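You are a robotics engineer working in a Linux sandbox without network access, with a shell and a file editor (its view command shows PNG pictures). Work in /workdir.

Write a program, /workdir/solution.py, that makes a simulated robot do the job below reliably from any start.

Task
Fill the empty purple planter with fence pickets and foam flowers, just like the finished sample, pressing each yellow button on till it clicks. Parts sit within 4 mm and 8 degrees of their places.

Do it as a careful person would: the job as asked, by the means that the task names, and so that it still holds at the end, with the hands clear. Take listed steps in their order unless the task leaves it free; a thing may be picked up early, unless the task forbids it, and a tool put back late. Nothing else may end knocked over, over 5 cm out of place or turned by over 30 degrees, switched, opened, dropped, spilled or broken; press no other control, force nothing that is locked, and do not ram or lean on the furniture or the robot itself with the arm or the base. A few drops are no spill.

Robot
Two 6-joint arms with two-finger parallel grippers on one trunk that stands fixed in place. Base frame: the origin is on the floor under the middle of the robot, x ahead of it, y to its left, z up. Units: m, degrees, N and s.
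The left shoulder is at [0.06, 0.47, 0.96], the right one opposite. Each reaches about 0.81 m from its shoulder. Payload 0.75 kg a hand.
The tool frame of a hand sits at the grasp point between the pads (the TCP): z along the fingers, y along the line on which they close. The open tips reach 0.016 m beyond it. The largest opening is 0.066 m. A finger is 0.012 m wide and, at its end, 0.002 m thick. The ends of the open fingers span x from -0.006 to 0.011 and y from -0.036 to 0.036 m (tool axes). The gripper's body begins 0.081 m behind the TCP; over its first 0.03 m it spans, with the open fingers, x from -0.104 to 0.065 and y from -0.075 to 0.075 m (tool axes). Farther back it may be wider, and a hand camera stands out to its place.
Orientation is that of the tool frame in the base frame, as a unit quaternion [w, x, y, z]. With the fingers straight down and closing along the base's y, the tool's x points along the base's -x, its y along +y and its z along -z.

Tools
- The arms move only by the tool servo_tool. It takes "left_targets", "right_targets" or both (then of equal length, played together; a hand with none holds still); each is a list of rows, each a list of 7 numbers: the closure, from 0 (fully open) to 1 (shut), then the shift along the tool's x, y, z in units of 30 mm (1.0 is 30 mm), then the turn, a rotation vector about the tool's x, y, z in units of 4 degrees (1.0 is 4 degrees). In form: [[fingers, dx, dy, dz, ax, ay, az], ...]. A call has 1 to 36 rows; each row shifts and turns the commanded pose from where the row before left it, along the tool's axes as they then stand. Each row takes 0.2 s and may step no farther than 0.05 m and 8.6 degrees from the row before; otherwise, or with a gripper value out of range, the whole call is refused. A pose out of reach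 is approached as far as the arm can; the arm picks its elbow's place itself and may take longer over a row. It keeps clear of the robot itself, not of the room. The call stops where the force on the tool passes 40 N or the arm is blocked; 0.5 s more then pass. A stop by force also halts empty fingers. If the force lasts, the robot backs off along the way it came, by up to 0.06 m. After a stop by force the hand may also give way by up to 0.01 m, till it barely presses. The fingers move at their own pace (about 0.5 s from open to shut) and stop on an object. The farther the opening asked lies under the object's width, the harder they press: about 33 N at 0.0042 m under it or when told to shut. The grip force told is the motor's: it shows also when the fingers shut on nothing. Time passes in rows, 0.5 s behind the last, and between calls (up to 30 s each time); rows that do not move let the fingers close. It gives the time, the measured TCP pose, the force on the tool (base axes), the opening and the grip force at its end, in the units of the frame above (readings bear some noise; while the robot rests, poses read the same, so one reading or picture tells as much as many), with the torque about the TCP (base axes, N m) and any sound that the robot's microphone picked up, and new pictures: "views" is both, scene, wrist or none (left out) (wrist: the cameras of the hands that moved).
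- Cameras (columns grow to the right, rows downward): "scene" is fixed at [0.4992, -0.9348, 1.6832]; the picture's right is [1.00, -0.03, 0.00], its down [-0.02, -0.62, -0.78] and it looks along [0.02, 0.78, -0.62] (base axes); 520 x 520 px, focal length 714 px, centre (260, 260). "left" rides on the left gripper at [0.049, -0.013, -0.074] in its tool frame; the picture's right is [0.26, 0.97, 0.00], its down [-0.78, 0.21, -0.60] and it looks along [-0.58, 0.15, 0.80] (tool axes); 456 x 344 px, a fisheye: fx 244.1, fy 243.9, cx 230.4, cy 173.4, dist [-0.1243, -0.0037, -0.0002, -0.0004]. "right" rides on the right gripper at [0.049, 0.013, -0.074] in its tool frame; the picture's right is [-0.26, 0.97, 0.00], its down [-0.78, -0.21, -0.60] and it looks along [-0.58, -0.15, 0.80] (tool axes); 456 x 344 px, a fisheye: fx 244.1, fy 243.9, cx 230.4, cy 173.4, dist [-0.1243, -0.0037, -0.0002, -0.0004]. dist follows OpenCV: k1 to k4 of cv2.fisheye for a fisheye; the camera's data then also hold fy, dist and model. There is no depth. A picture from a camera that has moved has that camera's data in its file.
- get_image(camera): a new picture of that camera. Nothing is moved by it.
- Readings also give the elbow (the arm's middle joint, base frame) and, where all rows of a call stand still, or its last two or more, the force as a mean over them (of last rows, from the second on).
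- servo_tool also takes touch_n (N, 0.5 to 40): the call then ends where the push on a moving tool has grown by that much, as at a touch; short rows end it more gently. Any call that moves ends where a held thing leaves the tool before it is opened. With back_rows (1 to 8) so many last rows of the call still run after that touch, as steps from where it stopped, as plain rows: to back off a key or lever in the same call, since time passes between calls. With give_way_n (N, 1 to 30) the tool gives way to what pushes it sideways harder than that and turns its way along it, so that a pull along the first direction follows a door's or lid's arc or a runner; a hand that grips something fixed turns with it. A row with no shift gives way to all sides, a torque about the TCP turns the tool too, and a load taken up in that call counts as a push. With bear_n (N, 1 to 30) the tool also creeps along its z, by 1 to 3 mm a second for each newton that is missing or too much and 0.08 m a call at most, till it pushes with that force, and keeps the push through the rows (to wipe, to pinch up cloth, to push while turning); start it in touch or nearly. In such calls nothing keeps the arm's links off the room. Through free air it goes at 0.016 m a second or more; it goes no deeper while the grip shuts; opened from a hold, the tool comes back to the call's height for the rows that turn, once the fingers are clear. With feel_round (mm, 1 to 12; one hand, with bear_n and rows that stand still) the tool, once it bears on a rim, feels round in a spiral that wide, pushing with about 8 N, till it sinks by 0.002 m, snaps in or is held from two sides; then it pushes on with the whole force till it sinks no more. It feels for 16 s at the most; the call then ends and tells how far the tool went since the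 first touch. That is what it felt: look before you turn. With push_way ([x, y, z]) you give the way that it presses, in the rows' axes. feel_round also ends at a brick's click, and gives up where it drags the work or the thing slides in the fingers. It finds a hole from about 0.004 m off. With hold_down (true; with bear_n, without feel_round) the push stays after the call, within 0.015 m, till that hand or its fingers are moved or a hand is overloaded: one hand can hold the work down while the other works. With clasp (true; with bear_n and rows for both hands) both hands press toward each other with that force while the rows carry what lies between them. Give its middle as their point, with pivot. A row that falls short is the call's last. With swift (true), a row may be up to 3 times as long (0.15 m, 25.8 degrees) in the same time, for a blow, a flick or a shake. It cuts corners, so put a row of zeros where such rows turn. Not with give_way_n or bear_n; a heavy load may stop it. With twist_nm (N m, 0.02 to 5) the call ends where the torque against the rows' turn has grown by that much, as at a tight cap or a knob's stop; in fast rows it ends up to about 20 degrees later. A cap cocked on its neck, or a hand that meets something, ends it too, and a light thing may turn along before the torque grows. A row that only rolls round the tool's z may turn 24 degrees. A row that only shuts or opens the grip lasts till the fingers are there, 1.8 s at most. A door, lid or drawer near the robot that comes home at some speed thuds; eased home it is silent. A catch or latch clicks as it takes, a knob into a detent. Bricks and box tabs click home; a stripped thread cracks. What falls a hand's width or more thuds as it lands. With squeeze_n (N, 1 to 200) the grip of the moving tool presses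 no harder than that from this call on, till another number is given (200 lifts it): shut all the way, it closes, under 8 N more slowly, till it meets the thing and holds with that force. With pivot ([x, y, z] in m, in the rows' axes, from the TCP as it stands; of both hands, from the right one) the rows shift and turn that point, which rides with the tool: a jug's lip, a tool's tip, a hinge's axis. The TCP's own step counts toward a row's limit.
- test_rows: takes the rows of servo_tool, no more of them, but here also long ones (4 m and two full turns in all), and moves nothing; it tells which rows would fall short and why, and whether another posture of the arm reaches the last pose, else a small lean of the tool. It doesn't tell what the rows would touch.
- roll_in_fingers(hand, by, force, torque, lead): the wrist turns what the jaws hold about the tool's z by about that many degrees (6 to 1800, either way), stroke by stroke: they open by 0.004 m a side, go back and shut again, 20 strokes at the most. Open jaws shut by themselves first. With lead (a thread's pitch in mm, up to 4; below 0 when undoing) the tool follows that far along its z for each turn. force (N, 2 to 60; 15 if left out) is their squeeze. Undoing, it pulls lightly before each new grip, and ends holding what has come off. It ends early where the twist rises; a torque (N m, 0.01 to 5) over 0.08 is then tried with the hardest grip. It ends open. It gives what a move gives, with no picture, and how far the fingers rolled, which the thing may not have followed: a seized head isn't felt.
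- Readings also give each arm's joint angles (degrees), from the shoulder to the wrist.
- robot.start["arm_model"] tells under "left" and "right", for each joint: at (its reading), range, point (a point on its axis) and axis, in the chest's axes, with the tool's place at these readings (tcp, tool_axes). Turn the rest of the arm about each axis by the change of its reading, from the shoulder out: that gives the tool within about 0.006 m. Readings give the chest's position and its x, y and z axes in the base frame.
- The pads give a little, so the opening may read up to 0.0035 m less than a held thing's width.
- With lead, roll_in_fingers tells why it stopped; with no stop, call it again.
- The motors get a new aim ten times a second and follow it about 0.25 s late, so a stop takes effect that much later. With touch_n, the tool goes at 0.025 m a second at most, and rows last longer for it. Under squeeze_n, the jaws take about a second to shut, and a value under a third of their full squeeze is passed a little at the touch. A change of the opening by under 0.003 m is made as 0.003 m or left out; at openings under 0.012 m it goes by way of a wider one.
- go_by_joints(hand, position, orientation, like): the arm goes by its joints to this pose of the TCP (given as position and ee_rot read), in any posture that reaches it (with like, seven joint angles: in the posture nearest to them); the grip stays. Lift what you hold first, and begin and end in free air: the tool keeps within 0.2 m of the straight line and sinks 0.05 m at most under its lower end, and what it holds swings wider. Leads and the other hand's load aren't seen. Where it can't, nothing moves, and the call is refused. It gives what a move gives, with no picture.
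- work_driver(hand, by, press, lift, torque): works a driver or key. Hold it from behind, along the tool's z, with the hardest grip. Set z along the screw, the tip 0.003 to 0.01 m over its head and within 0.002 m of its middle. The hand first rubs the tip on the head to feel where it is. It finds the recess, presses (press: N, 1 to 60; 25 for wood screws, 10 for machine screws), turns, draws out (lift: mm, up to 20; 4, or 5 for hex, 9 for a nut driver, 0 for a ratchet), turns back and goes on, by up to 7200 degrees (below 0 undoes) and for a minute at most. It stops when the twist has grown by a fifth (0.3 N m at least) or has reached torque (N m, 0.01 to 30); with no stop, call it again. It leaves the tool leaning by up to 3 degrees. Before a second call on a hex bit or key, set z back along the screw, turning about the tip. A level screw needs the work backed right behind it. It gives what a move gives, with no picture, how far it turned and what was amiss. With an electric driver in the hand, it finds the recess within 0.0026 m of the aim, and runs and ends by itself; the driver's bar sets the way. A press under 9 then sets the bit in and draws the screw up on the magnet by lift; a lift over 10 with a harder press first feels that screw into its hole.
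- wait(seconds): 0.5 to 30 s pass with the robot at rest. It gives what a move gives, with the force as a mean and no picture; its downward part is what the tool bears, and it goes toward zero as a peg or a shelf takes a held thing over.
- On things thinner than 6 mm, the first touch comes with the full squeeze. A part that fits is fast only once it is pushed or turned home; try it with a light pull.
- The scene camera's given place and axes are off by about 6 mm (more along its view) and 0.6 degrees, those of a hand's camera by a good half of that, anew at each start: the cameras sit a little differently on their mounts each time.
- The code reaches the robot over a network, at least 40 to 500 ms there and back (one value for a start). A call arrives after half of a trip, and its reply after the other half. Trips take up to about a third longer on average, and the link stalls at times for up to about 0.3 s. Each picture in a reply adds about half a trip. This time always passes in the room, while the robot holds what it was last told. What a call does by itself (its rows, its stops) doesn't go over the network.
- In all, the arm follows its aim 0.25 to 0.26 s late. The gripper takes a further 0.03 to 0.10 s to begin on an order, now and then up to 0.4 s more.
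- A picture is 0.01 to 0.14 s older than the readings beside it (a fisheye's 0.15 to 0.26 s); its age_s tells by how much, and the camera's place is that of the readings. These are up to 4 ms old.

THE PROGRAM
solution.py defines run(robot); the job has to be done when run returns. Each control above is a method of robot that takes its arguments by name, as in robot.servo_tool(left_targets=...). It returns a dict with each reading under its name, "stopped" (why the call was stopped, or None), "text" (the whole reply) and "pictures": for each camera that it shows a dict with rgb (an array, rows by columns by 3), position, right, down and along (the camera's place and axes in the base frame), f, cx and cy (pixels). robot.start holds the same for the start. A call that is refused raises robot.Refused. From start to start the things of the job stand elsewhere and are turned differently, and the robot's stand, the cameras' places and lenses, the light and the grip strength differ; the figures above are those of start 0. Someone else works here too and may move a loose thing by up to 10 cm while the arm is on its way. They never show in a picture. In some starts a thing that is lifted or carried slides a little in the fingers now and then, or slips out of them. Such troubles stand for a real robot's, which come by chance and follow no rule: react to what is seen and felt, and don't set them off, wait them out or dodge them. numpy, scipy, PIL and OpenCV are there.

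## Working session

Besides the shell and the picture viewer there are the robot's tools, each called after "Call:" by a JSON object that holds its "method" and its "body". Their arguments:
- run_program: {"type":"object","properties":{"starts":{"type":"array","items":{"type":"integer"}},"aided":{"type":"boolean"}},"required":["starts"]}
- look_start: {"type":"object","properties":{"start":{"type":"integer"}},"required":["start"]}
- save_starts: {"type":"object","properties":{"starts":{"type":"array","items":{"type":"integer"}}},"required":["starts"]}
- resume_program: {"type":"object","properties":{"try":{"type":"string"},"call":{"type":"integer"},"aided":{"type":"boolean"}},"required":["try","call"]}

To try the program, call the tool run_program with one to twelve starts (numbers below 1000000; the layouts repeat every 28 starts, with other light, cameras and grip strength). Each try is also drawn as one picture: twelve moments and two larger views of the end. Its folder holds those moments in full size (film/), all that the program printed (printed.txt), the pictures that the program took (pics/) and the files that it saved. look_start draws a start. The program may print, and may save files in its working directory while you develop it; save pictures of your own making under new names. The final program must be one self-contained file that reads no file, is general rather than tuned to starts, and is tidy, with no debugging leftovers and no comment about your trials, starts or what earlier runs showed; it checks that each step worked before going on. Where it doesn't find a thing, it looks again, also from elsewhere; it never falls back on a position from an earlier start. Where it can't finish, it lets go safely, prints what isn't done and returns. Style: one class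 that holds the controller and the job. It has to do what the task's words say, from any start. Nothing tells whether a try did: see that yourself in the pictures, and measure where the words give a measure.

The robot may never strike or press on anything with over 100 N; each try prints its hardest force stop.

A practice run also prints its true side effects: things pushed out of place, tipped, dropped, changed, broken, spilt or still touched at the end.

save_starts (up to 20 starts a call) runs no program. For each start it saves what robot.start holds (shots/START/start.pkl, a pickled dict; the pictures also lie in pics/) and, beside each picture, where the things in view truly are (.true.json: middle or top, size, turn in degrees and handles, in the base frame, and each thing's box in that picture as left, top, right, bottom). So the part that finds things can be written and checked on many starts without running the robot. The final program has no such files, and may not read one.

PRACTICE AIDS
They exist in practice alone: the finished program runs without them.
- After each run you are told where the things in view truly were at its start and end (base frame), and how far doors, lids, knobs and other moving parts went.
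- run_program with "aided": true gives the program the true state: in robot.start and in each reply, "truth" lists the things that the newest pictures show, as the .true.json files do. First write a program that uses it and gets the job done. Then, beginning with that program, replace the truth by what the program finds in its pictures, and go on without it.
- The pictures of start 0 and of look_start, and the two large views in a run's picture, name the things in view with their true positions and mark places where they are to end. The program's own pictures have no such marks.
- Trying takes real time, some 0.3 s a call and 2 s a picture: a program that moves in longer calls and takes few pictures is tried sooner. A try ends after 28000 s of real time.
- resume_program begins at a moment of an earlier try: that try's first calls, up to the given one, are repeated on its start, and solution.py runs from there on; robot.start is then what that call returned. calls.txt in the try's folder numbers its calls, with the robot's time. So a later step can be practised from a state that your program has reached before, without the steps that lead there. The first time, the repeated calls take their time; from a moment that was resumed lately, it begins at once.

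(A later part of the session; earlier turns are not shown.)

```bash
cd /workdir && cat src/10_class.py src/20_motion.py
```

```text
class Setback(Exception):
    """A step didn't work; the job goes on from what is seen then."""


class PlanterJob:
    """The controller and the job."""

    # Where the estimated quantities sit in the state vector.
    OFFSETS = {"left": slice(0, 6), "right": slice(6, 12)}
    PLAY = {"left": slice(12, 18), "right": slice(18, 24)}
    MOUNT = {"left": slice(24, 30), "right": slice(30, 36), "scene": slice(36, 42)}
    PLACE = {"planter": slice(42, 45), "holder": slice(45, 48), "sample": slice(48, 51)}
    PLAY_SPREAD = np.array([0.04, 0.06, 0.06, 0.12, 0.12, 0.12]) * DEG

    def __init__(self, robot):
        self.robot = robot
        self.state = np.zeros(51)
        self.cov = np.diag(np.r_[np.full(12, 2 * DEG), self.PLAY_SPREAD, self.PLAY_SPREAD,
                                 [4.0] * 3, [0.35 * DEG] * 3, [4.0] * 3, [0.35 * DEG] * 3,
                                 [8.0] * 3, [0.7 * DEG] * 3, [60, 60, 1] * 3] ** 2)
        self.racks, self.arms, self.parts, self.goals, self.ghosts = {}, {}, [], [], []
        self.clicks = 0
        self.log = []  #DBG
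        self.clock = 0  #DBG
        for hand in HANDS:
            pose = self.read_pose(robot.start, hand)
            mount = invert(pose) @ self.given_pose(robot.start["pictures"][hand])
            self.arms[hand] = Record(joints=None, command=pose, mount=mount, closure=0.0, held=None, grasp=None, sighted=False,
                                     bias=GRAVITY_SAG, middle=GRAVITY_SAG, sense=np.zeros(6), parked=False)
        self.absorb_readings(robot.start)

    def say(self, *words):  #DBG
        with open("dbg.txt", "a") as out:  #DBG
            print("%.0f" % self.clock, *[np.round(w, 2) if isinstance(w, (np.ndarray, float)) else w for w in words], file=out)  #DBG

    # ------------------------------------------------------------ readings

    @staticmethod
    def read_pose(reply, hand):
        rotation = Rotation.from_quat(np.roll(reply[hand + "_ee_rot"], -1)).as_matrix()
        return frame(rotation, np.array(reply[hand + "_position"]) * 1000)

    @staticmethod
    def given_pose(picture):
        left, _, right = np.linalg.svd(np.array([picture["right"], picture["down"], picture["along"]], float).T)
        return frame(left @ right, np.array(picture["position"]) * 1000)

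    def absorb_readings(self, reply):
        """Takes over a reply's readings; the play of a joint that has moved is unknown again."""
        self.clock = reply["t"]  #DBG
        for hand, arm in self.arms.items():
            joints = np.delete(reply[hand + "_joint angles"], 2) * DEG * JOINT_SIGNS[hand]
            pose = tool_pose(hand, joints)
            weights = np.r_[[10.0] * 3, [1e3] * 3]
            system = np.vstack([arm_jacobian(hand, joints, pose[:3, 3]) * weights[:, None], np.eye(6) * 2e3])
            misfit = np.r_[twist_between(pose, self.read_pose(reply, hand)) * weights, np.zeros(6)]
            joints = joints + np.linalg.lstsq(system, misfit, rcond=None)[0]
            if arm.joints is not None:
                play, kept = self.PLAY[hand], np.exp(-abs(joints - arm.joints) / (3 * DEG))
                self.state[play] *= kept
                self.cov[play] *= kept[:, None]
                self.cov[:, play] *= kept
                self.cov[play, play] += np.diag((1 - kept ** 2) * self.PLAY_SPREAD ** 2)
            arm.joints, arm.opening = joints, reply[hand + "_opening"] * 1000
            arm.force = np.array(reply.get(hand + "_mean force", reply[hand + "_force"]))

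    def joint_errors(self, hand):
        return self.state[self.OFFSETS[hand]] + self.state[self.PLAY[hand]]

    def true_joints(self, hand):
        return self.arms[hand].joints + self.joint_errors(hand)

    def tool(self, hand):
        return tool_pose(hand, self.true_joints(hand))

    def pose_of(self, thing):
        """A rack's or part's pose in the base frame; a part rides with its hand, rack or stem."""
        if thing.kind in RACKS:
            x, y, yaw = self.state[thing.place]
            return flat_pose(x, y, TABLE + RACKS[thing.kind].size[2], yaw)
        return self.carrier_pose(thing.carrier) @ thing.pose

    def carrier_pose(self, carrier):
        return np.eye(4) if carrier is None else self.tool(carrier) if carrier in HANDS else self.pose_of(carrier)

    def set_pose(self, part, pose, carrier):
        part.carrier, part.pose = carrier, invert(self.carrier_pose(carrier)) @ pose

    # ------------------------------------------------------------ calibration

    def make_view(self, camera, picture):
        view = Record(camera=camera, rgb=picture["rgb"].astype(np.float32), maps={}, tracked={},
                      given=self.given_pose(picture),
                      focal=np.array([picture["f"], picture.get("fy", picture["f"])]),
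                      centre=np.array([picture["cx"], picture["cy"]]),
                      dist=picture["dist"] if picture.get("model") == "fisheye" else None)
        if camera in HANDS:
            view.joints, view.opening = self.arms[camera].joints, self.arms[camera].opening
        self.place_camera(view)
        return view

    def place_camera(self, view):
        correction = self.state[self.MOUNT[view.camera]]
        if view.camera in HANDS:
            view.tool = tool_pose(view.camera, view.joints + self.joint_errors(view.camera))
            view.pose = view.tool @ nudged(self.arms[view.camera].mount, correction)
            view.fingers = silhouettes(view, [apply(view.tool, piece) for piece in finger_pieces(view.opening)])
        else:
            view.tool, view.pose, view.fingers = np.eye(4), nudged(view.given, correction), []

    def sensitivity(self, view, rack):
        """A rack's pose (or with None the fingers') and how it seems to move with the state."""
        pose = view.tool if rack is None else self.pose_of(rack)
        axes, lever = view.tool[:3, :3], pose[:3, 3] - view.pose[:3, 3]
        jacobian = np.zeros((6, len(self.state)))
        jacobian[:, self.MOUNT[view.camera]] = -np.block([[axes, np.cross(axes.T, lever).T], [0 * axes, axes]])
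        if rack is not None:
            jacobian[:, rack.place] = np.eye(6)[:, [0, 1, 5]]
            if view.camera in HANDS:
                joints = view.joints + self.joint_errors(view.camera)
                moves = -arm_jacobian(view.camera, joints, pose[:3, 3])
                jacobian[:, self.OFFSETS[view.camera]] = jacobian[:, self.PLAY[view.camera]] = moves
        return pose, jacobian

    def learn(self, view, rack, fit, prior):
        """An iterated Kalman update by a fitted pose; False if that contradicts what is known."""
        seen, axes, before = invert(view.pose) @ fit.pose, view.pose[:3, :3], self.state.copy()
        noise = np.linalg.inv(fit.information + np.linalg.inv(prior) / 4) + spread(0.15, 0.08)
        distance = np.linalg.norm(seen[:3, 3])
        noise[:3, :3] += np.outer(axes @ seen[:3, 3], axes @ seen[:3, 3]) * (0.0015 + 6e-6 * distance) ** 2
        for _ in range(4):
            pose, jacobian = self.sensitivity(view, rack)
            surprise = twist_between(pose, view.pose @ seen) + jacobian @ (self.state - before)
            inverse = np.linalg.inv(jacobian @ self.cov @ jacobian.T + noise)
            gain = self.cov @ jacobian.T @ inverse
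            self.state = before + gain @ surprise
            self.place_camera(view)
        fit.chi, fit.surprise = surprise @ inverse @ surprise, surprise  #DBG
        if surprise @ inverse @ surprise > 45:
            self.state = before
            self.place_camera(view)
            return False
        self.cov -= gain @ jacobian @ self.cov
        self.cov = (self.cov + self.cov.T) / 2
        return True

    def loosen(self, rack, shift, turn):
        """Allows for a rack having moved by about that many millimetres and degrees."""
        self.cov[rack.place, rack.place] += np.diag([shift, shift, turn * DEG]) ** 2

    def expectation(self, view, rack):
        """A rack's expected pose and a generous covariance for fitting it."""
        pose, jacobian = self.sensitivity(view, rack)
        return pose, 4 * jacobian @ self.cov @ jacobian.T + spread(2, 1)

    def calibrate_mount(self, view):
        """Finds where a hand's camera truly sits from the fingers in its picture."""
        pose, prior = self.expectation(view, None)
        start = best_shift(view, "fingers", pose, grid(9, 9, 9, step=1) @ pose[:3, :3].T).pose
        fit = fit_edges(view, "fingers", start, prior, expected=pose)
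        return fit.share > 0.6 and self.learn(view, None, fit, prior)

    def screens(self, view, *left_out, racks=False):
        """The outlines of the things that may hide something else in a view."""
        things = [part for part in self.parts if part.pose is not None] + racks * list(self.racks.values())
        pieces = []
        for thing in things:
            if not any(thing is other for other in left_out):
                pose = self.pose_of(thing)
                pieces += [apply(pose, piece) for piece in pieces_of(thing.kind, getattr(thing, "sunk", 0))]
        pieces = [piece for piece in pieces if in_picture(view, project(view, piece), -30).any()]
        return silhouettes(view, pieces) + view.fingers

    def track(self, view, rack):
        """Refines the calibration and a rack's place; None if the view shows too little of the rack."""
        pose, prior = self.expectation(view, rack)
        corners = apply(pose, pieces_of(rack.kind)[0])
        ray = pose[:3, 3] - view.pose[:3, 3]
        if in_picture(view, project(view, corners)).mean() < 0.2 or -unit(ray)[2] < 0.38:
            return None
        if np.trace(prior[:3, :3]) > 22 ** 2:
            return False
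        fit = fit_edges(view, rack.kind, pose, prior, self.screens(view), reaches=(7, 4, 3, 2))
        self.last_fit = fit  #DBG
        if fit.count < 40:
            return None
        if fit.share < (0.7 if self.goals or rack.name == "planter" else 0.58):  # unknown things hide edges
            return False
        if self.learn(view, rack, fit, prior):
            return True
        self.loosen(rack, 4, 2)
        return self.learn(view, rack, fit, prior)

    def rack_candidates(self, view, rack, near=None):
        """Fits a rack to each likely patch of its colour that is no other rack, the best fit first."""
        kind, prior = rack.kind, spread((20, 20, 20 if view.camera in HANDS else 8), (3, 3, 15))
        screens = self.screens(view, rack, *[part for part in self.parts if part.carrier not in HANDS], racks=True)
        fits = []
        for x, y, yaw, _ in islice(sightings([view], [screens], kind, 0.25), 4):
            if near is not None and np.linalg.norm(near[:2] - (x, y)) > 170:
                continue
            flips = []
            for flip in (0, np.pi):
                tries = [best_shift(view, kind, flat_pose(x, y, TABLE + RACKS[kind].size[2], turn),
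                                    grid(28, 20, 0, step=4) @ about(2, turn).T, screens)
                         for turn in yaw + flip + np.arange(-12, 13, 4) * DEG]
                start = max(tries, key=lambda found: found.score).pose
                flips.append(fit_edges(view, kind, start, prior, screens, reaches=(7, 5, 3, 2, 2)))
            fits.append(max(flips, key=lambda fit: fit.share))
            fits[-1].prior = prior
        for other in self.racks.values():
            if other is not rack:
                fits = [fit for fit in fits if gaps_to_rack(apply(fit.pose, grid(75, 25, 0, step=25) - 20 * UP),
                                                            other.kind, self.pose_of(other)).min() > 0]
        return sorted((fit for fit in fits if fit.count >= 50), key=lambda fit: -fit.share)

    def adopt(self, view, rack, fit):
        """Takes a fit for a rack, wherever that was believed to be."""
        state, cov = self.state.copy(), self.cov.copy()
        self.state[rack.place] = *fit.pose[:2, 3], yaw_of(fit.pose)
        self.cov[rack.place] = self.cov[:, rack.place] = 0
        self.loosen(rack, 60, 30)
        if self.learn(view, rack, fit, fit.prior):
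            return True
        self.state, self.cov = state, cov
        self.place_camera(view)
        return False

    def refind(self, view, rack):
        """Looks for a rack around the place where it was expected."""
        pose = self.pose_of(rack)
        fits = [fit for fit in self.rack_candidates(view, rack, pose[:3, 3])
                if np.linalg.norm(fit.pose[:2, 3] - pose[:2, 3]) < 150 and fit.pose[:2, 0] @ pose[:2, 0] > 0.3]
        for fit in fits[:1]:
            if fit.share > 0.85 and self.learn(view, rack, fit, fit.prior):
                return True
            state = self.state.copy()
            self.state[rack.place] = *fit.pose[:2, 3], yaw_of(fit.pose)
            screens = self.screens(view)
            self.state = state
            again = fit_edges(view, rack.kind, fit.pose, fit.prior, screens, reaches=(3, 2, 2))
            again.prior = fit.prior
            self.say("  refind", fit.share, again.share, again.count, again.pose[:3, 3] - pose[:3, 3])  #DBG
            if again.share > 0.75 and again.count >= 40:
                return self.learn(view, rack, again, fit.prior) or self.adopt(view, rack, again)
        return False

    # ------------------------------------------------------------ motion

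    def send(self, hand, commands=(), still=0, look=False, **options):
        """Plays commanded poses as rows, then rows at rest. Returns the reply."""
        arm, rows, before = self.arms[hand], [], self.arms[hand].joints
        for pose in commands:
            step = twist_between(np.eye(4), invert(arm.command) @ pose)
            count = int(max(np.linalg.norm(step[:3]) / 48, np.linalg.norm(step[3:]) / (8.3 * DEG))) + 1
            for share in np.arange(count) / count:
                shift = spin(step[3:] * share).T @ step[:3] / count
                rows.append([arm.closure, *shift / 30, *step[3:] / count / (4 * DEG)])
            arm.command = pose
        rows = np.array(rows + [[arm.closure] + [0] * 6] * (still + 2 * look), float).tolist()
        for first in range(0, len(rows), 36):
            views = "wrist" if look and first + 36 >= len(rows) else "none"
            reply = self.robot.servo_tool(**{hand + "_targets": rows[first:first + 36]}, views=views, **options)
            self.absorb_readings(reply)
            self.clicks += "snap" in reply["text"] or "click" in reply["text"]
            self.log.append(dict(reply, hand=hand, command=arm.command, sense=arm.sense.copy(), options=options, state=self.state.copy()))  #DBG
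            notes = [line for line in reply["text"].split("\n") if not line.startswith(("left_", "right_", "chest", "t:", "stops so", "left joints", "right joints"))]  #DBG
            if notes:  #DBG
                self.say("   >>", *notes)  #DBG
            if "commanded pose is now the measured" in reply["text"]:
                arm.command = tool_pose(hand, arm.joints)
                arm.sense = np.zeros(6)
            if reply["stopped"]:
                if arm.held and "left the tool" in reply["stopped"]:
                    raise self.lose(arm.held)
                break
        # A joint that has moved trails its command by its friction, which tells the middle of its dead band.
        lead, moves = joints_for(hand, arm.command) - arm.joints, arm.joints - before
        trust = 0.75 * np.clip(abs(moves) / (0.13 * DEG) - 0.5, 0, 1) * (not reply["stopped"])
        arm.middle = arm.middle + trust * (lead - np.sign(moves) * FRICTION_LAG - arm.middle)
        arm.middle = np.clip(arm.middle, lead - FRICTION_LAG, lead + FRICTION_LAG)
        return reply

    def follow(self, hand, path, learn=True, **options):
        """Moves through true joint angles, leading each joint by what its friction holds it back."""
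        arm, errors = self.arms[hand], self.joint_errors(hand)
        reached, moved, commands = self.true_joints(hand), np.zeros(6, bool), []
        aim = joints_for(hand, arm.command)
        for joints in path:
            going = abs(joints - reached) > 0.04 * DEG
            arm.sense = np.where(going, np.sign(joints - reached), arm.sense)
            reached, moved = np.where(going, joints, reached), moved | going
            aim = np.where(going, joints - errors + arm.bias + arm.sense * FRICTION_LAG, aim)
            commands.append(tool_pose(hand, aim))
        reply = self.send(hand, commands, **options)
        if learn and not reply["stopped"]:
            bias = np.clip(aim - arm.joints - arm.sense * FRICTION_LAG, -2 * DEG, 2 * DEG)
            arm.bias = np.where(moved, arm.bias + 0.35 * (bias - arm.bias), arm.bias)
        return reply

    def straight(self, hand, start, end, step=25.0):
        """Joint angles along a straight move of the tool."""
        twist = twist_between(start, end)
        count = int(max(np.linalg.norm(twist[:3]) / step, np.linalg.norm(twist[3:]) / (6 * DEG))) + 1
        return joints_for(hand, np.array([nudged(start, twist * (row + 1) / count) for row in range(count)]))

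    def glide(self, hand, goal, step=25.0, **options):
        return self.follow(hand, self.straight(hand, self.tool(hand), goal, step), **options)

    def arc(self, hand, point):
        """How a point of the tool moves for each millimetre that the shoulder alone lifts it.

        Along this way the arm moves most truly, as the other joints can rest."""
        way = arm_jacobian(hand, self.true_joints(hand), apply(self.tool(hand), point))[:3, 1]
        return way / way[2]

    def metric(self, hand, point, slack):
        """Weighs a miss, with less weight along the shoulder's arc."""
        way = unit(self.arc(hand, point))
        return np.eye(3) - (1 - slack) * np.outer(way, way)

    def inch(self, hand, point, target, slack=1.0, **options):
        """One small shift of the command that is meant to bring a point of the tool to a target.

        A joint follows its command only once that leads it by more than its friction."""
        arm, joints, here = self.arms[hand], self.true_joints(hand), apply(self.tool(hand), point)
        lead = joints_for(hand, arm.command) - arm.joints - arm.middle
        ahead, behind = np.maximum(FRICTION_SAMPLES - lead, 0), np.minimum(-FRICTION_SAMPLES - lead, 0)
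        to_joints = np.linalg.inv(arm_jacobian(hand, arm.joints, arm.command[:3, 3]))[:, :3]
        metric, best = self.metric(hand, point, slack), target - here
        effects = metric @ arm_jacobian(hand, joints, here)[:3]
        for span in (14, 3.5, 0.9, 0.25):
            shifts = best + grid(5, 5, 5, step=1) * span / 5
            steps = (shifts @ to_joints.T)[:, None]
            turns = steps - np.clip(steps, behind, ahead)
            misses = metric @ (here - target) + turns.mean(1) @ effects.T
            costs = np.sum(misses ** 2, 1) + 0.6 * turns.var(1) @ np.sum(effects ** 2, 0) + 0.001 * np.sum(shifts ** 2, 1)
            best = shifts[np.argmin(costs)]
        arm.sense = np.clip((lead + to_joints @ best) / FRICTION_LAG, -1, 1)
        return self.send(hand, [shifted(arm.command, best)], **options)

    def settle(self, hand, point, target, tolerance, tries, slack=0.3):
        """Inches on till a point of the tool is near its target; returns what is missing."""
        for attempt in range(tries + 1):
            miss = apply(self.tool(hand), point) - target
            if np.linalg.norm(self.metric(hand, point, slack) @ miss) < tolerance or attempt == tries:
                return miss
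            self.require(self.inch(hand, point, target, slack))

    @staticmethod
    def swing(hand, start, end):
        """Joint angles along a move in which all joints turn evenly."""
        poses = tool_pose(hand, np.linspace(start, end, 9))
        twists = np.array([twist_between(*pair) for pair in zip(poses, poses[1:])])
        shift, turn = np.linalg.norm(twists.reshape(-1, 2, 3), axis=2).sum(0)
        return np.linspace(start, end, int(max(shift / 32, turn / (6.5 * DEG), abs(end - start).max() / (9 * DEG))) + 2)[1:]

    def lowest_point(self, hand, tool):
        """The lowest point of the hand and of what it holds, with the tool at that pose."""
        arm = self.arms[hand]
        points = hand_points(arm.opening)
        if arm.held:
            points = np.vstack([points, apply(arm.held.pose, np.vstack(pieces_of(arm.held.kind)))])
        points = apply(tool, points)
        return points[np.argmin(points[:, 2])]

    def ascent(self, hand, pose):
        """Tool poses from this one straight up to the safe height, leaning where the reach ends."""
        pivot = pose[:3, 3] if self.arms[hand].held is None else (pose @ self.arms[hand].held.pose)[:3, 3]
        poses, rise = [within_reach(hand, pose, pivot)], 0.0
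        while (missing := SAFE_HEIGHT - self.lowest_point(hand, poses[-1])[2]) > 1 and rise < 300:
            rise += min(missing, 12 + rise / 2, 28)
            poses.append(within_reach(hand, shifted(pose, rise * UP), pivot + rise * UP))
        return poses

    def travel(self, hand, goal):
        """Goes up to the safe height, across, and down to a tool pose."""
        other = HANDS[hand == "left"]
        if not self.arms[other].parked and goal is not PARKING[hand]:
            self.travel(other, PARKING[other])
        self.arms[hand].parked = goal is PARKING[hand]
        for _ in range(3):
            up, down = (joints_for(hand, np.array(self.ascent(hand, pose))) for pose in (self.tool(hand), goal))
            across = [joints_for(hand, self.ascent(hand, tool_pose(hand, joints))[-1])
                      for joints in self.swing(hand, up[-1], down[-1])]
            if not self.follow(hand, [*up[1:], up[-1], *across, *down[::-1]], still=2)["stopped"]:
                return
            self.check_hold(hand)
        raise RuntimeError("the %s arm is blocked" % hand)

    def approach(self, hand, goal):
        """Goes to a tool pose, directly if that is nearly above or below the tool."""
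        twist = twist_between(self.tool(hand), goal)
        if np.linalg.norm(twist[:2]) > 14 or np.linalg.norm(twist[3:]) > 12 * DEG:
            self.travel(hand, goal)
        else:
            self.require(self.glide(hand, goal, step=6, still=1))

    @staticmethod
    def require(reply):
        if reply["stopped"]:
            raise Setback("the arm was stopped: %s" % reply["stopped"])

    def relax(self, hand):
        """Takes the push off the tool without lifting it."""
        arm = self.arms[hand]
        self.send(hand, [tool_pose(hand, arm.joints + arm.bias)], still=1)
        arm.sense = np.zeros(6)

    def grip(self, hand, opening, **options):
        self.arms[hand].closure = float(np.clip(1 - opening / FULL_OPENING, 0, 1))
        return self.send(hand, still=4, **options)
```

```bash
cd /workdir && cat src/30_see.py src/40_plan.py
```

```text
    # ------------------------------------------------------------ seeing

    def picture(self, camera, needed=None):
        """A new view from a camera at rest, calibrated on the racks that it shows."""
        reply = self.robot.get_image(camera=camera)
        self.log.append(dict(self.log[-1] if self.log else self.robot.start, **reply))  #DBG
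        view = self.make_view(camera, reply["pictures"][camera])
        self.register(view, needed)
        self.log[-1].update(view_pose=view.pose, camera=camera, state=self.state.copy(), racks=[(r.kind, self.pose_of(r), 0) for r in self.racks.values()], parts=[(p.kind, self.pose_of(p), p.sunk) for p in self.parts if p.pose is not None], fits=[])  #DBG
        return view

    def register(self, view, needed=None):
        """Tracks the racks in a view; one that is needed or in plain sight is searched if it has gone."""
        self.place_camera(view)
        for name, rack in sorted(self.racks.items(), key=lambda item: (item[0] != "planter", item[1] is not needed)):
            if name in view.tracked:
                continue
            self.last_fit = None  #DBG
            found = self.track(view, rack)
            if self.last_fit is not None:  #DBG
                self.say("  track", len(self.log) - 1, view.camera, name, found, self.last_fit.share, self.last_fit.count, getattr(self.last_fit, "chi", ""), getattr(self.last_fit, "surprise", np.zeros(6)) * np.r_[1, 1, 1, [1 / DEG] * 3])  #DBG
            middle = project(view, self.pose_of(rack)[:3, 3])
            if found is False and (rack is needed or in_picture(view, middle, 30)):
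                found = self.refind(view, rack)
            view.tracked[name] = found

    def look_at(self, hand, point, turn=0.0, needed=None, height=235):
        """A view of a point from well above, with the hand turned that many degrees off the arm's line."""
        heading = np.arctan2(*(point - SHOULDERS[hand])[1::-1]) + turn * DEG
        rotation = tool_rotation(heading, 0)
        pose = frame(rotation, (*(point + 25 * rotation[:, 0])[:2], TABLE + height))
        self.travel(hand, within_reach(hand, pose, point))
        return self.picture(hand, needed)

    def discover(self, name, views, searched):
        """Adds a rack from the best fit in the searched views and tracks it in all views."""
        if name in self.racks:
            return
        rack = Record(name=name, kind="holder" if name == "holder" else "planter", place=self.PLACE[name])
        found = []
        for view in searched:
            self.place_camera(view)
            for fit in self.rack_candidates(view, rack):
                if fit.share > (0.85 if name == "planter" else 0.45 if name == "sample" else 0.55):
                    if name != "sample" or self.blooms(view, fit.pose):
                        found.append((fit, view))
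        found.sort(key=lambda pair: (pair[1].camera not in HANDS, -(pair[0].share - 0.4) * np.sqrt(pair[0].count)))
        self.say("discover", name, *["%s %.2f/%d (%d,%d,%d,%d)" % (v.camera, f.share, f.count, *f.pose[:3, 3], yaw_of(f.pose) / DEG) for f, v in found[:5]])  #DBG
        for fit, view in found[:3]:
            if self.adopt(view, rack, fit):
                self.racks[name], view.tracked[name] = rack, True
                for other in views[::-1]:
                    self.register(other)
                return

    @staticmethod
    def blooms(view, pose):
        """Whether a planter at that pose has flowers."""
        shape = RACKS["planter"]
        heads = [(x, shape.hole_y, length - shape.hole_depth - 7) for x in HOLE_X for length, _ in STEMS.values()]
        pixels = project(view, apply(pose, np.array(heads)[:, None] + ring(14, 0)))
        shares = [sample(colour_map(view, colour), pixels).mean(1).max() for _, colour in BLOSSOMS.values()]
        return np.median(shares) > 0.35

    def evidence(self, views, kind, pose, sunk=0):
        """How much of the outline of a part at about that pose these views bear out."""
        total = 0.0
        for view in views:
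            found = best_shift(view, kind, pose, grid(3, 3, 0, step=1.5), view.fingers, sunk)
            total += (found.score - 0.25) * found.weight
        return total

    def add_part(self, kind, spot, sample=False):
        part = Record(kind=kind, carrier=spot.carrier, x=spot.x, pose=spot.pose, sunk=spot.sunk, sample=sample,
                      failures=[], searches=0, last_seen=None)
        self.parts.append(part)
        return part

    def read_sticks(self, views, rack):
        """The kinds and spots of the pickets and stems that stand in a rack, from left to right."""
        found, sticks = {}, []
        for kinds, row, leans in ((2 * list(PICKETS), SLOT_X, (0, -4, 4)), (list(STEMS), HOLE_X, (0,))):
            for kind, x, lean in product(set(kinds), row, leans):
                spot = self.station(rack, x)
                spot.pose = turned(spot.pose, np.array([lean * DEG, 0, 0]), spot.pose[:3, 3] + spot.sunk / 2 * UP)
                score = self.evidence(views, kind, self.spot_pose(spot), spot.sunk)
                if score > found.get((kind, x), (-np.inf,))[0]:
                    found[kind, x] = score, spot
            order = max(permutations(kinds), key=lambda order: sum(found[key][0] for key in zip(order, row)))
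            sticks += [(kind, found[kind, x][1]) for kind, x in zip(order, row)]
        self.say("sticks", rack.name, *["%s%d:%d" % (k[0] + k.split()[1][0], x, v[0]) for (k, x), v in found.items()])  #DBG
        return sticks

    def read_sample(self, views):
        """Sets the goals after the sample."""
        sample = self.racks["sample"]
        flowers = {}
        for x, stem, blossom in product(HOLE_X, STEMS, BLOSSOMS):
            pose = self.spot_pose(self.station(sample, x)) @ flat_pose(0, 0, PARTS[stem][0] - PIN, 0)
            flowers[x, stem, blossom] = pose, self.evidence(views, blossom, pose)
        stems, blossoms = max(product(permutations(STEMS), permutations(BLOSSOMS)),
                              key=lambda pair: sum(flowers[key][1] for key in zip(HOLE_X, *pair)))
        self.goals = [self.goal(kind, spot.x) for kind, spot in self.read_sticks(views, sample) if kind in PICKETS]
        for x, stem, blossom in zip(HOLE_X, stems, blossoms):
            yaw = max(np.arange(-30, 30, 5) * DEG,
                      key=lambda yaw: self.evidence(views, blossom, flowers[x, stem, blossom][0] @ frame(about(2, yaw))))
            self.say("flower", x, stem, blossom, flowers[x, stem, blossom][1], yaw / DEG, sorted(int(v[1]) for k, v in flowers.items() if k[0] == x)[-2])  #DBG
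            self.goals.append(self.goal(stem, x))
            self.goals.append(self.goal(blossom, x, stem, yaw, self.goals[-1]))
            self.goals.append(self.goal("button", x, stem, 0, self.goals[-1]))
        for goal in self.goals:
            self.add_part(goal.kind, Record(**{**vars(goal), "carrier": sample}), sample=True)

    def find_on_table(self, views, kind, count, least=0.3):
        """Spots at which parts of a kind lie that are not yet accounted for, the likeliest first."""
        for view in views:
            self.place_camera(view)
        screens = [self.screens(view, racks=True) for view in views]
        spots = []
        for x, y, yaw, score in sightings(views, screens, kind, least):
            self.say("table", kind, x, y, score)  #DBG
            if any(ghost == kind and np.linalg.norm(place - (x, y)) < 14 for ghost, place in self.ghosts):
                continue
            yaws = np.arange(0, 60, 10) * DEG if kind in BLOSSOMS else (yaw, yaw + np.pi) if kind in STICKS else (0,)
            pose = max((lying_pose(kind, x, y, yaw) for yaw in yaws), key=lambda pose: self.evidence(views, kind, pose))
            spots.append(Record(carrier=None, x=None, pose=pose, sunk=0))
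            if len(spots) == count:
                break
        return spots

    def tour(self, views, shift=0):
        """Adds views of the whole work area from both hands and from the fixed camera."""
        stops = {"right": ((-160, 0), (60, 20), (-40, -35)), "left": ((80, 0), (130, 40), (330, 0), (450, -30))}
        for hand in ("right", "left"):
            for y, turn in stops[hand]:
                views.append(self.look_at(hand, np.array([400.0 + shift, y + shift, TABLE + 30]), turn + shift))
                self.calibrate_mount(views[-1])
                self.discover("planter", views, views[-1:])
        self.travel("left", PARKING["left"])
        views.append(self.picture("scene"))
        return views

    def find_rack(self, hand, rack):
        """Looks for a rack that has gone out of sight, from ever farther places."""
        middle = self.pose_of(rack)[:3, 3]
        for shift, turn in (((0, 0), 0), ((0, 0), 45), ((-60, 70), 0), ((-60, -70), 0), ((70, 0), -30)):
            if self.look_at(hand, middle + (*shift, 0), turn, rack, 265).tracked[rack.name]:
                return
        self.travel(hand, PARKING[hand])
        if not self.picture("scene", rack).tracked[rack.name]:
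            raise Setback("the %s can't be seen" % rack.name)

    def search(self, part):
        """Looks for a lost part around where it was last seen, and then everywhere."""
        if part.searches == 0 and part.last_seen is not None:
            point, hand = part.last_seen * (1, 1, 0) + TABLE * UP, HANDS[int(part.last_seen[1] < 0)]
            views = [self.look_at(hand, point + (x, y, 0), turn) for x, y, turn in ((0, 40, 35), (0, -40, -35), (-60, 0, 0))]
        else:
            views = self.tour([], (0, 35, -35)[part.searches % 3])
            self.ghosts = self.ghosts if part.searches < 2 else []
        part.searches += 1
        spots = self.find_on_table(views, part.kind, 3)
        spots += [goal for goal in self.goals if goal.kind == part.kind and goal.part is None
                  and (goal.below.part if goal.below else self.is_free(goal))]
        spots += [spot for spot in self.relay_spots(part.kind) if spot.carrier is not None and self.is_free(spot)]
        scores = [self.evidence(views, part.kind, self.spot_pose(spot), spot.sunk) for spot in spots]
        self.say("search", part.kind, *["%d,%d,%d:%d" % (*self.spot_pose(s)[:3, 3], v) for s, v in zip(spots, scores)])  #DBG
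        if spots and max(scores) > 4:
            spot = spots[np.argmax(scores)]
            self.book(part, spot, self.spot_pose(spot))
            if hasattr(spot, "below") and not spot.sunk:  # it has only fallen onto the pin
                spot.part = None
            part.searches = 0
            for view in views:
                self.locate(view, part)

    def survey(self):
        """Finds the racks, what stands in them and what lies on the table."""
        for hand in HANDS:
            self.calibrate_mount(self.make_view(hand, self.robot.start["pictures"][hand]))
        for shift in (0, 35, -35):
            views = self.tour([], shift)
            for name in self.PLACE if "planter" in self.racks else ():
                self.discover(name, views, views)
            if len(self.racks) == 3:
                break
        else:
            raise RuntimeError("the planter, the sample or the holder can't be found")
        for rack in (self.racks["sample"], self.racks["holder"]):
            middle = self.pose_of(rack)[:3, 3]
            views += [self.look_at(HANDS[int(middle[1] < 0)], middle, turn, rack) for turn in (25, -15)]
        for view in views:
            self.place_camera(view)
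        self.read_sample(views)
        for kind, spot in self.read_sticks(views, self.racks["holder"]):
            self.add_part(kind, spot)
        for kind, count in [(blossom, 1) for blossom in BLOSSOMS] + [("button", 3)]:
            spots = self.find_on_table(views, kind, count)
            for spot in spots + [Record(carrier=None, x=None, pose=None, sunk=0)] * (count - len(spots)):
                self.add_part(kind, spot)
        places = [self.pose_of(part)[:2, 3] for part in self.parts if part.pose is not None]
        self.area = cv2.convexHull(np.float32(places))

    # ------------------------------------------------------------ planning

    @staticmethod
    def station(rack, x):
        """The spot that a stick takes in a rack's hole or slot."""
        shape = RACKS[rack.kind]
        y, depth = (shape.hole_y, shape.hole_depth) if x in HOLE_X else (shape.slot_y, shape.slot_depth)
        return Record(carrier=rack, x=x, pose=frame(origin=(x, y, -depth)), sunk=depth)

    def goal(self, kind, x, stem=None, yaw=0.0, below=None):
        """The spot that a part takes in the finished planter, on top of the goal below it."""
        spot = self.station(self.racks["planter"], x)
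        spot.kind, spot.below, spot.part, spot.tries = kind, below, None, 0
        if stem:
            height = PARTS[stem][0] - PIN + (PARTS[below.kind][0] if kind == "button" else 0)
            spot.pose, spot.sunk = spot.pose @ flat_pose(0, 0, height, yaw), 0
        return spot

    def spot_pose(self, spot):
        return self.carrier_pose(spot.carrier) @ spot.pose

    def relay_spots(self, kind):
        """Where a part could be set down for the other hand or for another grasp."""
        row = SLOT_X if kind in PICKETS else HOLE_X if kind in STEMS else ()
        spots = [self.station(self.racks[name], x) for name in ("holder", "planter") for x in row]
        yaws = np.arange(8) * np.pi / 4 if kind in STICKS else [0]
        for x, y in self.free_patches(PARTS[kind][0] / 2 + 10 if kind in STICKS else 38):
            spots += [Record(carrier=None, x=None, pose=lying_pose(kind, x, y, yaw), sunk=0) for yaw in yaws]
        return spots

    def is_free(self, spot):
        return spot.carrier is None or not any(part.carrier is spot.carrier and part.x == spot.x for part in self.parts)

    def free_patches(self, radius):
        """Points on the table, among the things of the job, with nothing known within that radius."""
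        points = grid(200, 400, 0, step=10) + (400, 50, TABLE)
        margins = np.array([cv2.pointPolygonTest(self.area, point, True) for point in points[:, :2].tolist()]) + 25
        for rack in self.racks.values():
            margins = np.minimum(margins, gaps_to_rack(points, rack.kind, self.pose_of(rack)))
        for part in self.parts:
            if part.carrier is None and part.pose is not None:
                balls = bulk_of(part.kind, part.pose)
                margins = np.minimum(margins, np.min(np.linalg.norm(points[:, None] - balls[:, :3], axis=2) - balls[:, 3], 1))
        patches = []
        for index in np.argsort(abs(points[:, 1]) + 0.5 * abs(points[:, 0] - 320) - np.minimum(margins, radius + 30)):
            if margins[index] > radius and all(np.linalg.norm(points[index, :2] - other) > 60 for other in patches):
                patches.append(points[index, :2])
        return patches[:5]

    def obstacles(self):
        """All parts where they are and all goals as if filled; each is a list of balls."""
        things = [part for part in self.parts if part.pose is not None and part.carrier not in HANDS]
        things += [goal for goal in self.goals if goal.part is None]
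        return Record(things=things, balls=[bulk_of(thing.kind, self.spot_pose(thing)) for thing in things])

    def rate_spot(self, kind, spot, obstacles, grasps, placing):
        """What each hand, grasp and spin of the part cost at a spot, and their gaps to the obstacles."""
        pose = self.spot_pose(spot)
        tools = pose @ spins_of(kind)[None] @ np.array([option.pose for option in grasps])[:, None]
        lift = (spot.sunk or PIN) + 8
        cost = np.array([np.maximum(posture_cost(joints_for(hand, tools)),
                                    posture_cost(joints_for(hand, shifted(tools, lift * UP)))) for hand in HANDS])
        if placing and spot.sunk:  # the hand's camera has to see the stick's foot
            feet = np.array([invert(option.pose)[:3, 3] for option in grasps])
            cost[:, feet[:, 0] - 49 > 0.06 * (feet[:, 2] + 74)] = np.inf
        which = np.nonzero(np.isfinite(cost).any(0))
        tools, openings = tools[which], np.array([option.opening for option in grasps])[which[0]]
        points = np.array([apply(tool, hand_points(opening)) for tool, opening in zip(tools, openings)])
        points = points.reshape(len(tools), len(hand_points(0)), 3)
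        fixed = np.where(points[:, :4, 2].min(1) < TABLE - 2.5, 0, points[:, 8:, 2].min(1) - TABLE)
        for rack in self.racks.values():
            fixed = np.minimum(fixed, gaps_to_rack(points, rack.kind, self.pose_of(rack)).min(1))
        # The far side of the desk is cluttered and the robot's own frame is on the near side.
        ahead = np.where(points[..., 2] < SAFE_HEIGHT, points[..., 0], pose[0, 3])
        beyond = np.maximum(ahead.max(1) - max(490, pose[0, 3] + 25), 0) + np.maximum(215 - ahead.min(1), 0)
        cost[:, which[0], which[1]] += 2 * (beyond / 25) ** 2
        gaps = np.full((len(tools), len(obstacles.things)), np.inf)
        for column, (thing, balls) in enumerate(zip(obstacles.things, obstacles.balls)):
            same_flower = spot.x is not None and self.rack_of(thing) is self.rack_of(spot) and thing.x == spot.x
            near = np.linalg.norm(balls[:, :2] - pose[:2, 3], axis=1).min() < 260
            if near and len(tools) and thing is not spot and not same_flower:
                distances = gaps_to_hand(apply(invert(tools), balls[:, :3]), openings[:, None])
                gaps[:, column] = np.min(distances - balls[:, 3], 1)
        return Record(cost=cost + np.array([option.cost for option in grasps])[:, None], which=which, gaps=gaps, fixed=fixed)

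    @staticmethod
    def spot_costs(rating, present, lenient=False):
        """The costs by hand, grasp and spin while those obstacles are present."""
        cost = rating.cost.copy()
        gaps = np.minimum(rating.gaps[:, present].min(1, initial=np.inf), rating.fixed)
        cost[:, rating.which[0], rating.which[1]] += crowding(np.maximum(gaps, 1.5) if lenient else gaps) + 20 * lenient * np.maximum(1.5 - gaps, 0)
        return cost

    def route(self, part, goal, present, search):
        """The cheapest way to a goal, by way of relay spots if need be: its cost and its first move."""
        def costs(spot, placing):
            key = (id(spot), part.kind, placing and bool(spot.sunk))
            if key not in search.ratings:
                search.ratings[key] = self.rate_spot(part.kind, spot, search.obstacles, grasps_of(part.kind), placing)
            return self.spot_costs(search.ratings[key], present)

        def taken(spot):
            return spot.x is not None and any(thing.carrier is spot.carrier and thing.x == spot.x and thing.kind in STICKS
                                              for thing, here in zip(search.obstacles.things, present) if here)

        if part.kind in STICKS and taken(goal):
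            return np.inf, None
        spots = [part, goal]
        for extra in ("stations", "table"):
            picks = np.array([costs(spot, False) for spot in spots])
            for side, option in part.failures:
                picks[:, side, option] += 3
            places = np.array([costs(spot, True) for spot in spots[1:]])
            moves = picks.min(3)[:, None] + places.min(3)[None]
            risks = [10 if spot.sunk or part.kind not in STICKS else 22 for spot in spots[1:]]
            legs = moves.min((2, 3)) + risks
            onward = np.r_[0, np.full(len(spots) - 2, np.inf)]
            for _ in range(3):
                onward = np.minimum(onward, (legs[1:] + onward).min(1))
            first = np.argmin(legs[0] + onward)
            total = legs[0, first] + onward[first]
            if total < 24 + 26 * (len(spots) > 2) or len(spots) > 2 and extra == "table":
                break
            if part.kind not in search.relays:
                search.relays[part.kind] = self.relay_spots(part.kind)
            spots = spots[:2] + [spot for spot in search.relays[part.kind] if not taken(spot)]
        side, option = np.unravel_index(np.argmin(moves[0, first]), moves.shape[2:])
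        turn = np.argmin(picks[0, side, option])
        return total, Record(part=part, goal=goal, spot=spots[1 + first], hand=HANDS[side], grasp=grasps_of(part.kind)[option],
                             spin=spins_of(part.kind)[turn], choice=(side, option), cost=total)

    def plan(self):
        """Orders the open goals so that the hands have room, pickets first if possible; a list of moves."""
        obstacles = self.obstacles()
        search = Record(obstacles=obstacles, ratings={}, relays={})
        column = {id(thing): index for index, thing in enumerate(obstacles.things)}
        spare = [part for part in self.spare_parts() if id(part) in column]
        goals = [goal for goal in self.goals if goal.part is None and goal.tries < 8]
        beam = [(0.0, np.array([not hasattr(thing, "below") for thing in obstacles.things]), [])]
        while True:
            longer = {}
            for cost, present, moves in beam:
                ready = [goal for goal in goals if not present[column[id(goal)]]
                         and (goal.below is None or goal.below.part or present[column[id(goal.below)]])]
                fence_open = any(goal.kind in PICKETS for goal in ready)
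                for goal, part in product(ready, spare):
                    if part.kind != goal.kind or not present[column[id(part)]]:
                        continue
                    after = present.copy()
                    after[column[id(part)]] = False
                    step, move = self.route(part, goal, after, search)
                    after[column[id(goal)]] = True
                    total = cost + step + 4 * (fence_open and goal.kind not in PICKETS)
                    if total < longer.get(after.tobytes(), (np.inf,))[0]:
                        longer[after.tobytes()] = (total, after, moves + [move])
            if not longer:
                return min(beam, key=lambda entry: entry[0])[2]
            # Keep the cheapest way to each set of filled goals.
            filled = [column[id(goal)] for goal in goals]
            best = {entry[1][filled].tobytes(): entry for entry in sorted(longer.values(), key=lambda entry: -entry[0])}
            beam = list(best.values())

    def spare_parts(self):
        return [part for part in self.parts if not part.sample and not any(goal.part is part for goal in self.goals)]
```

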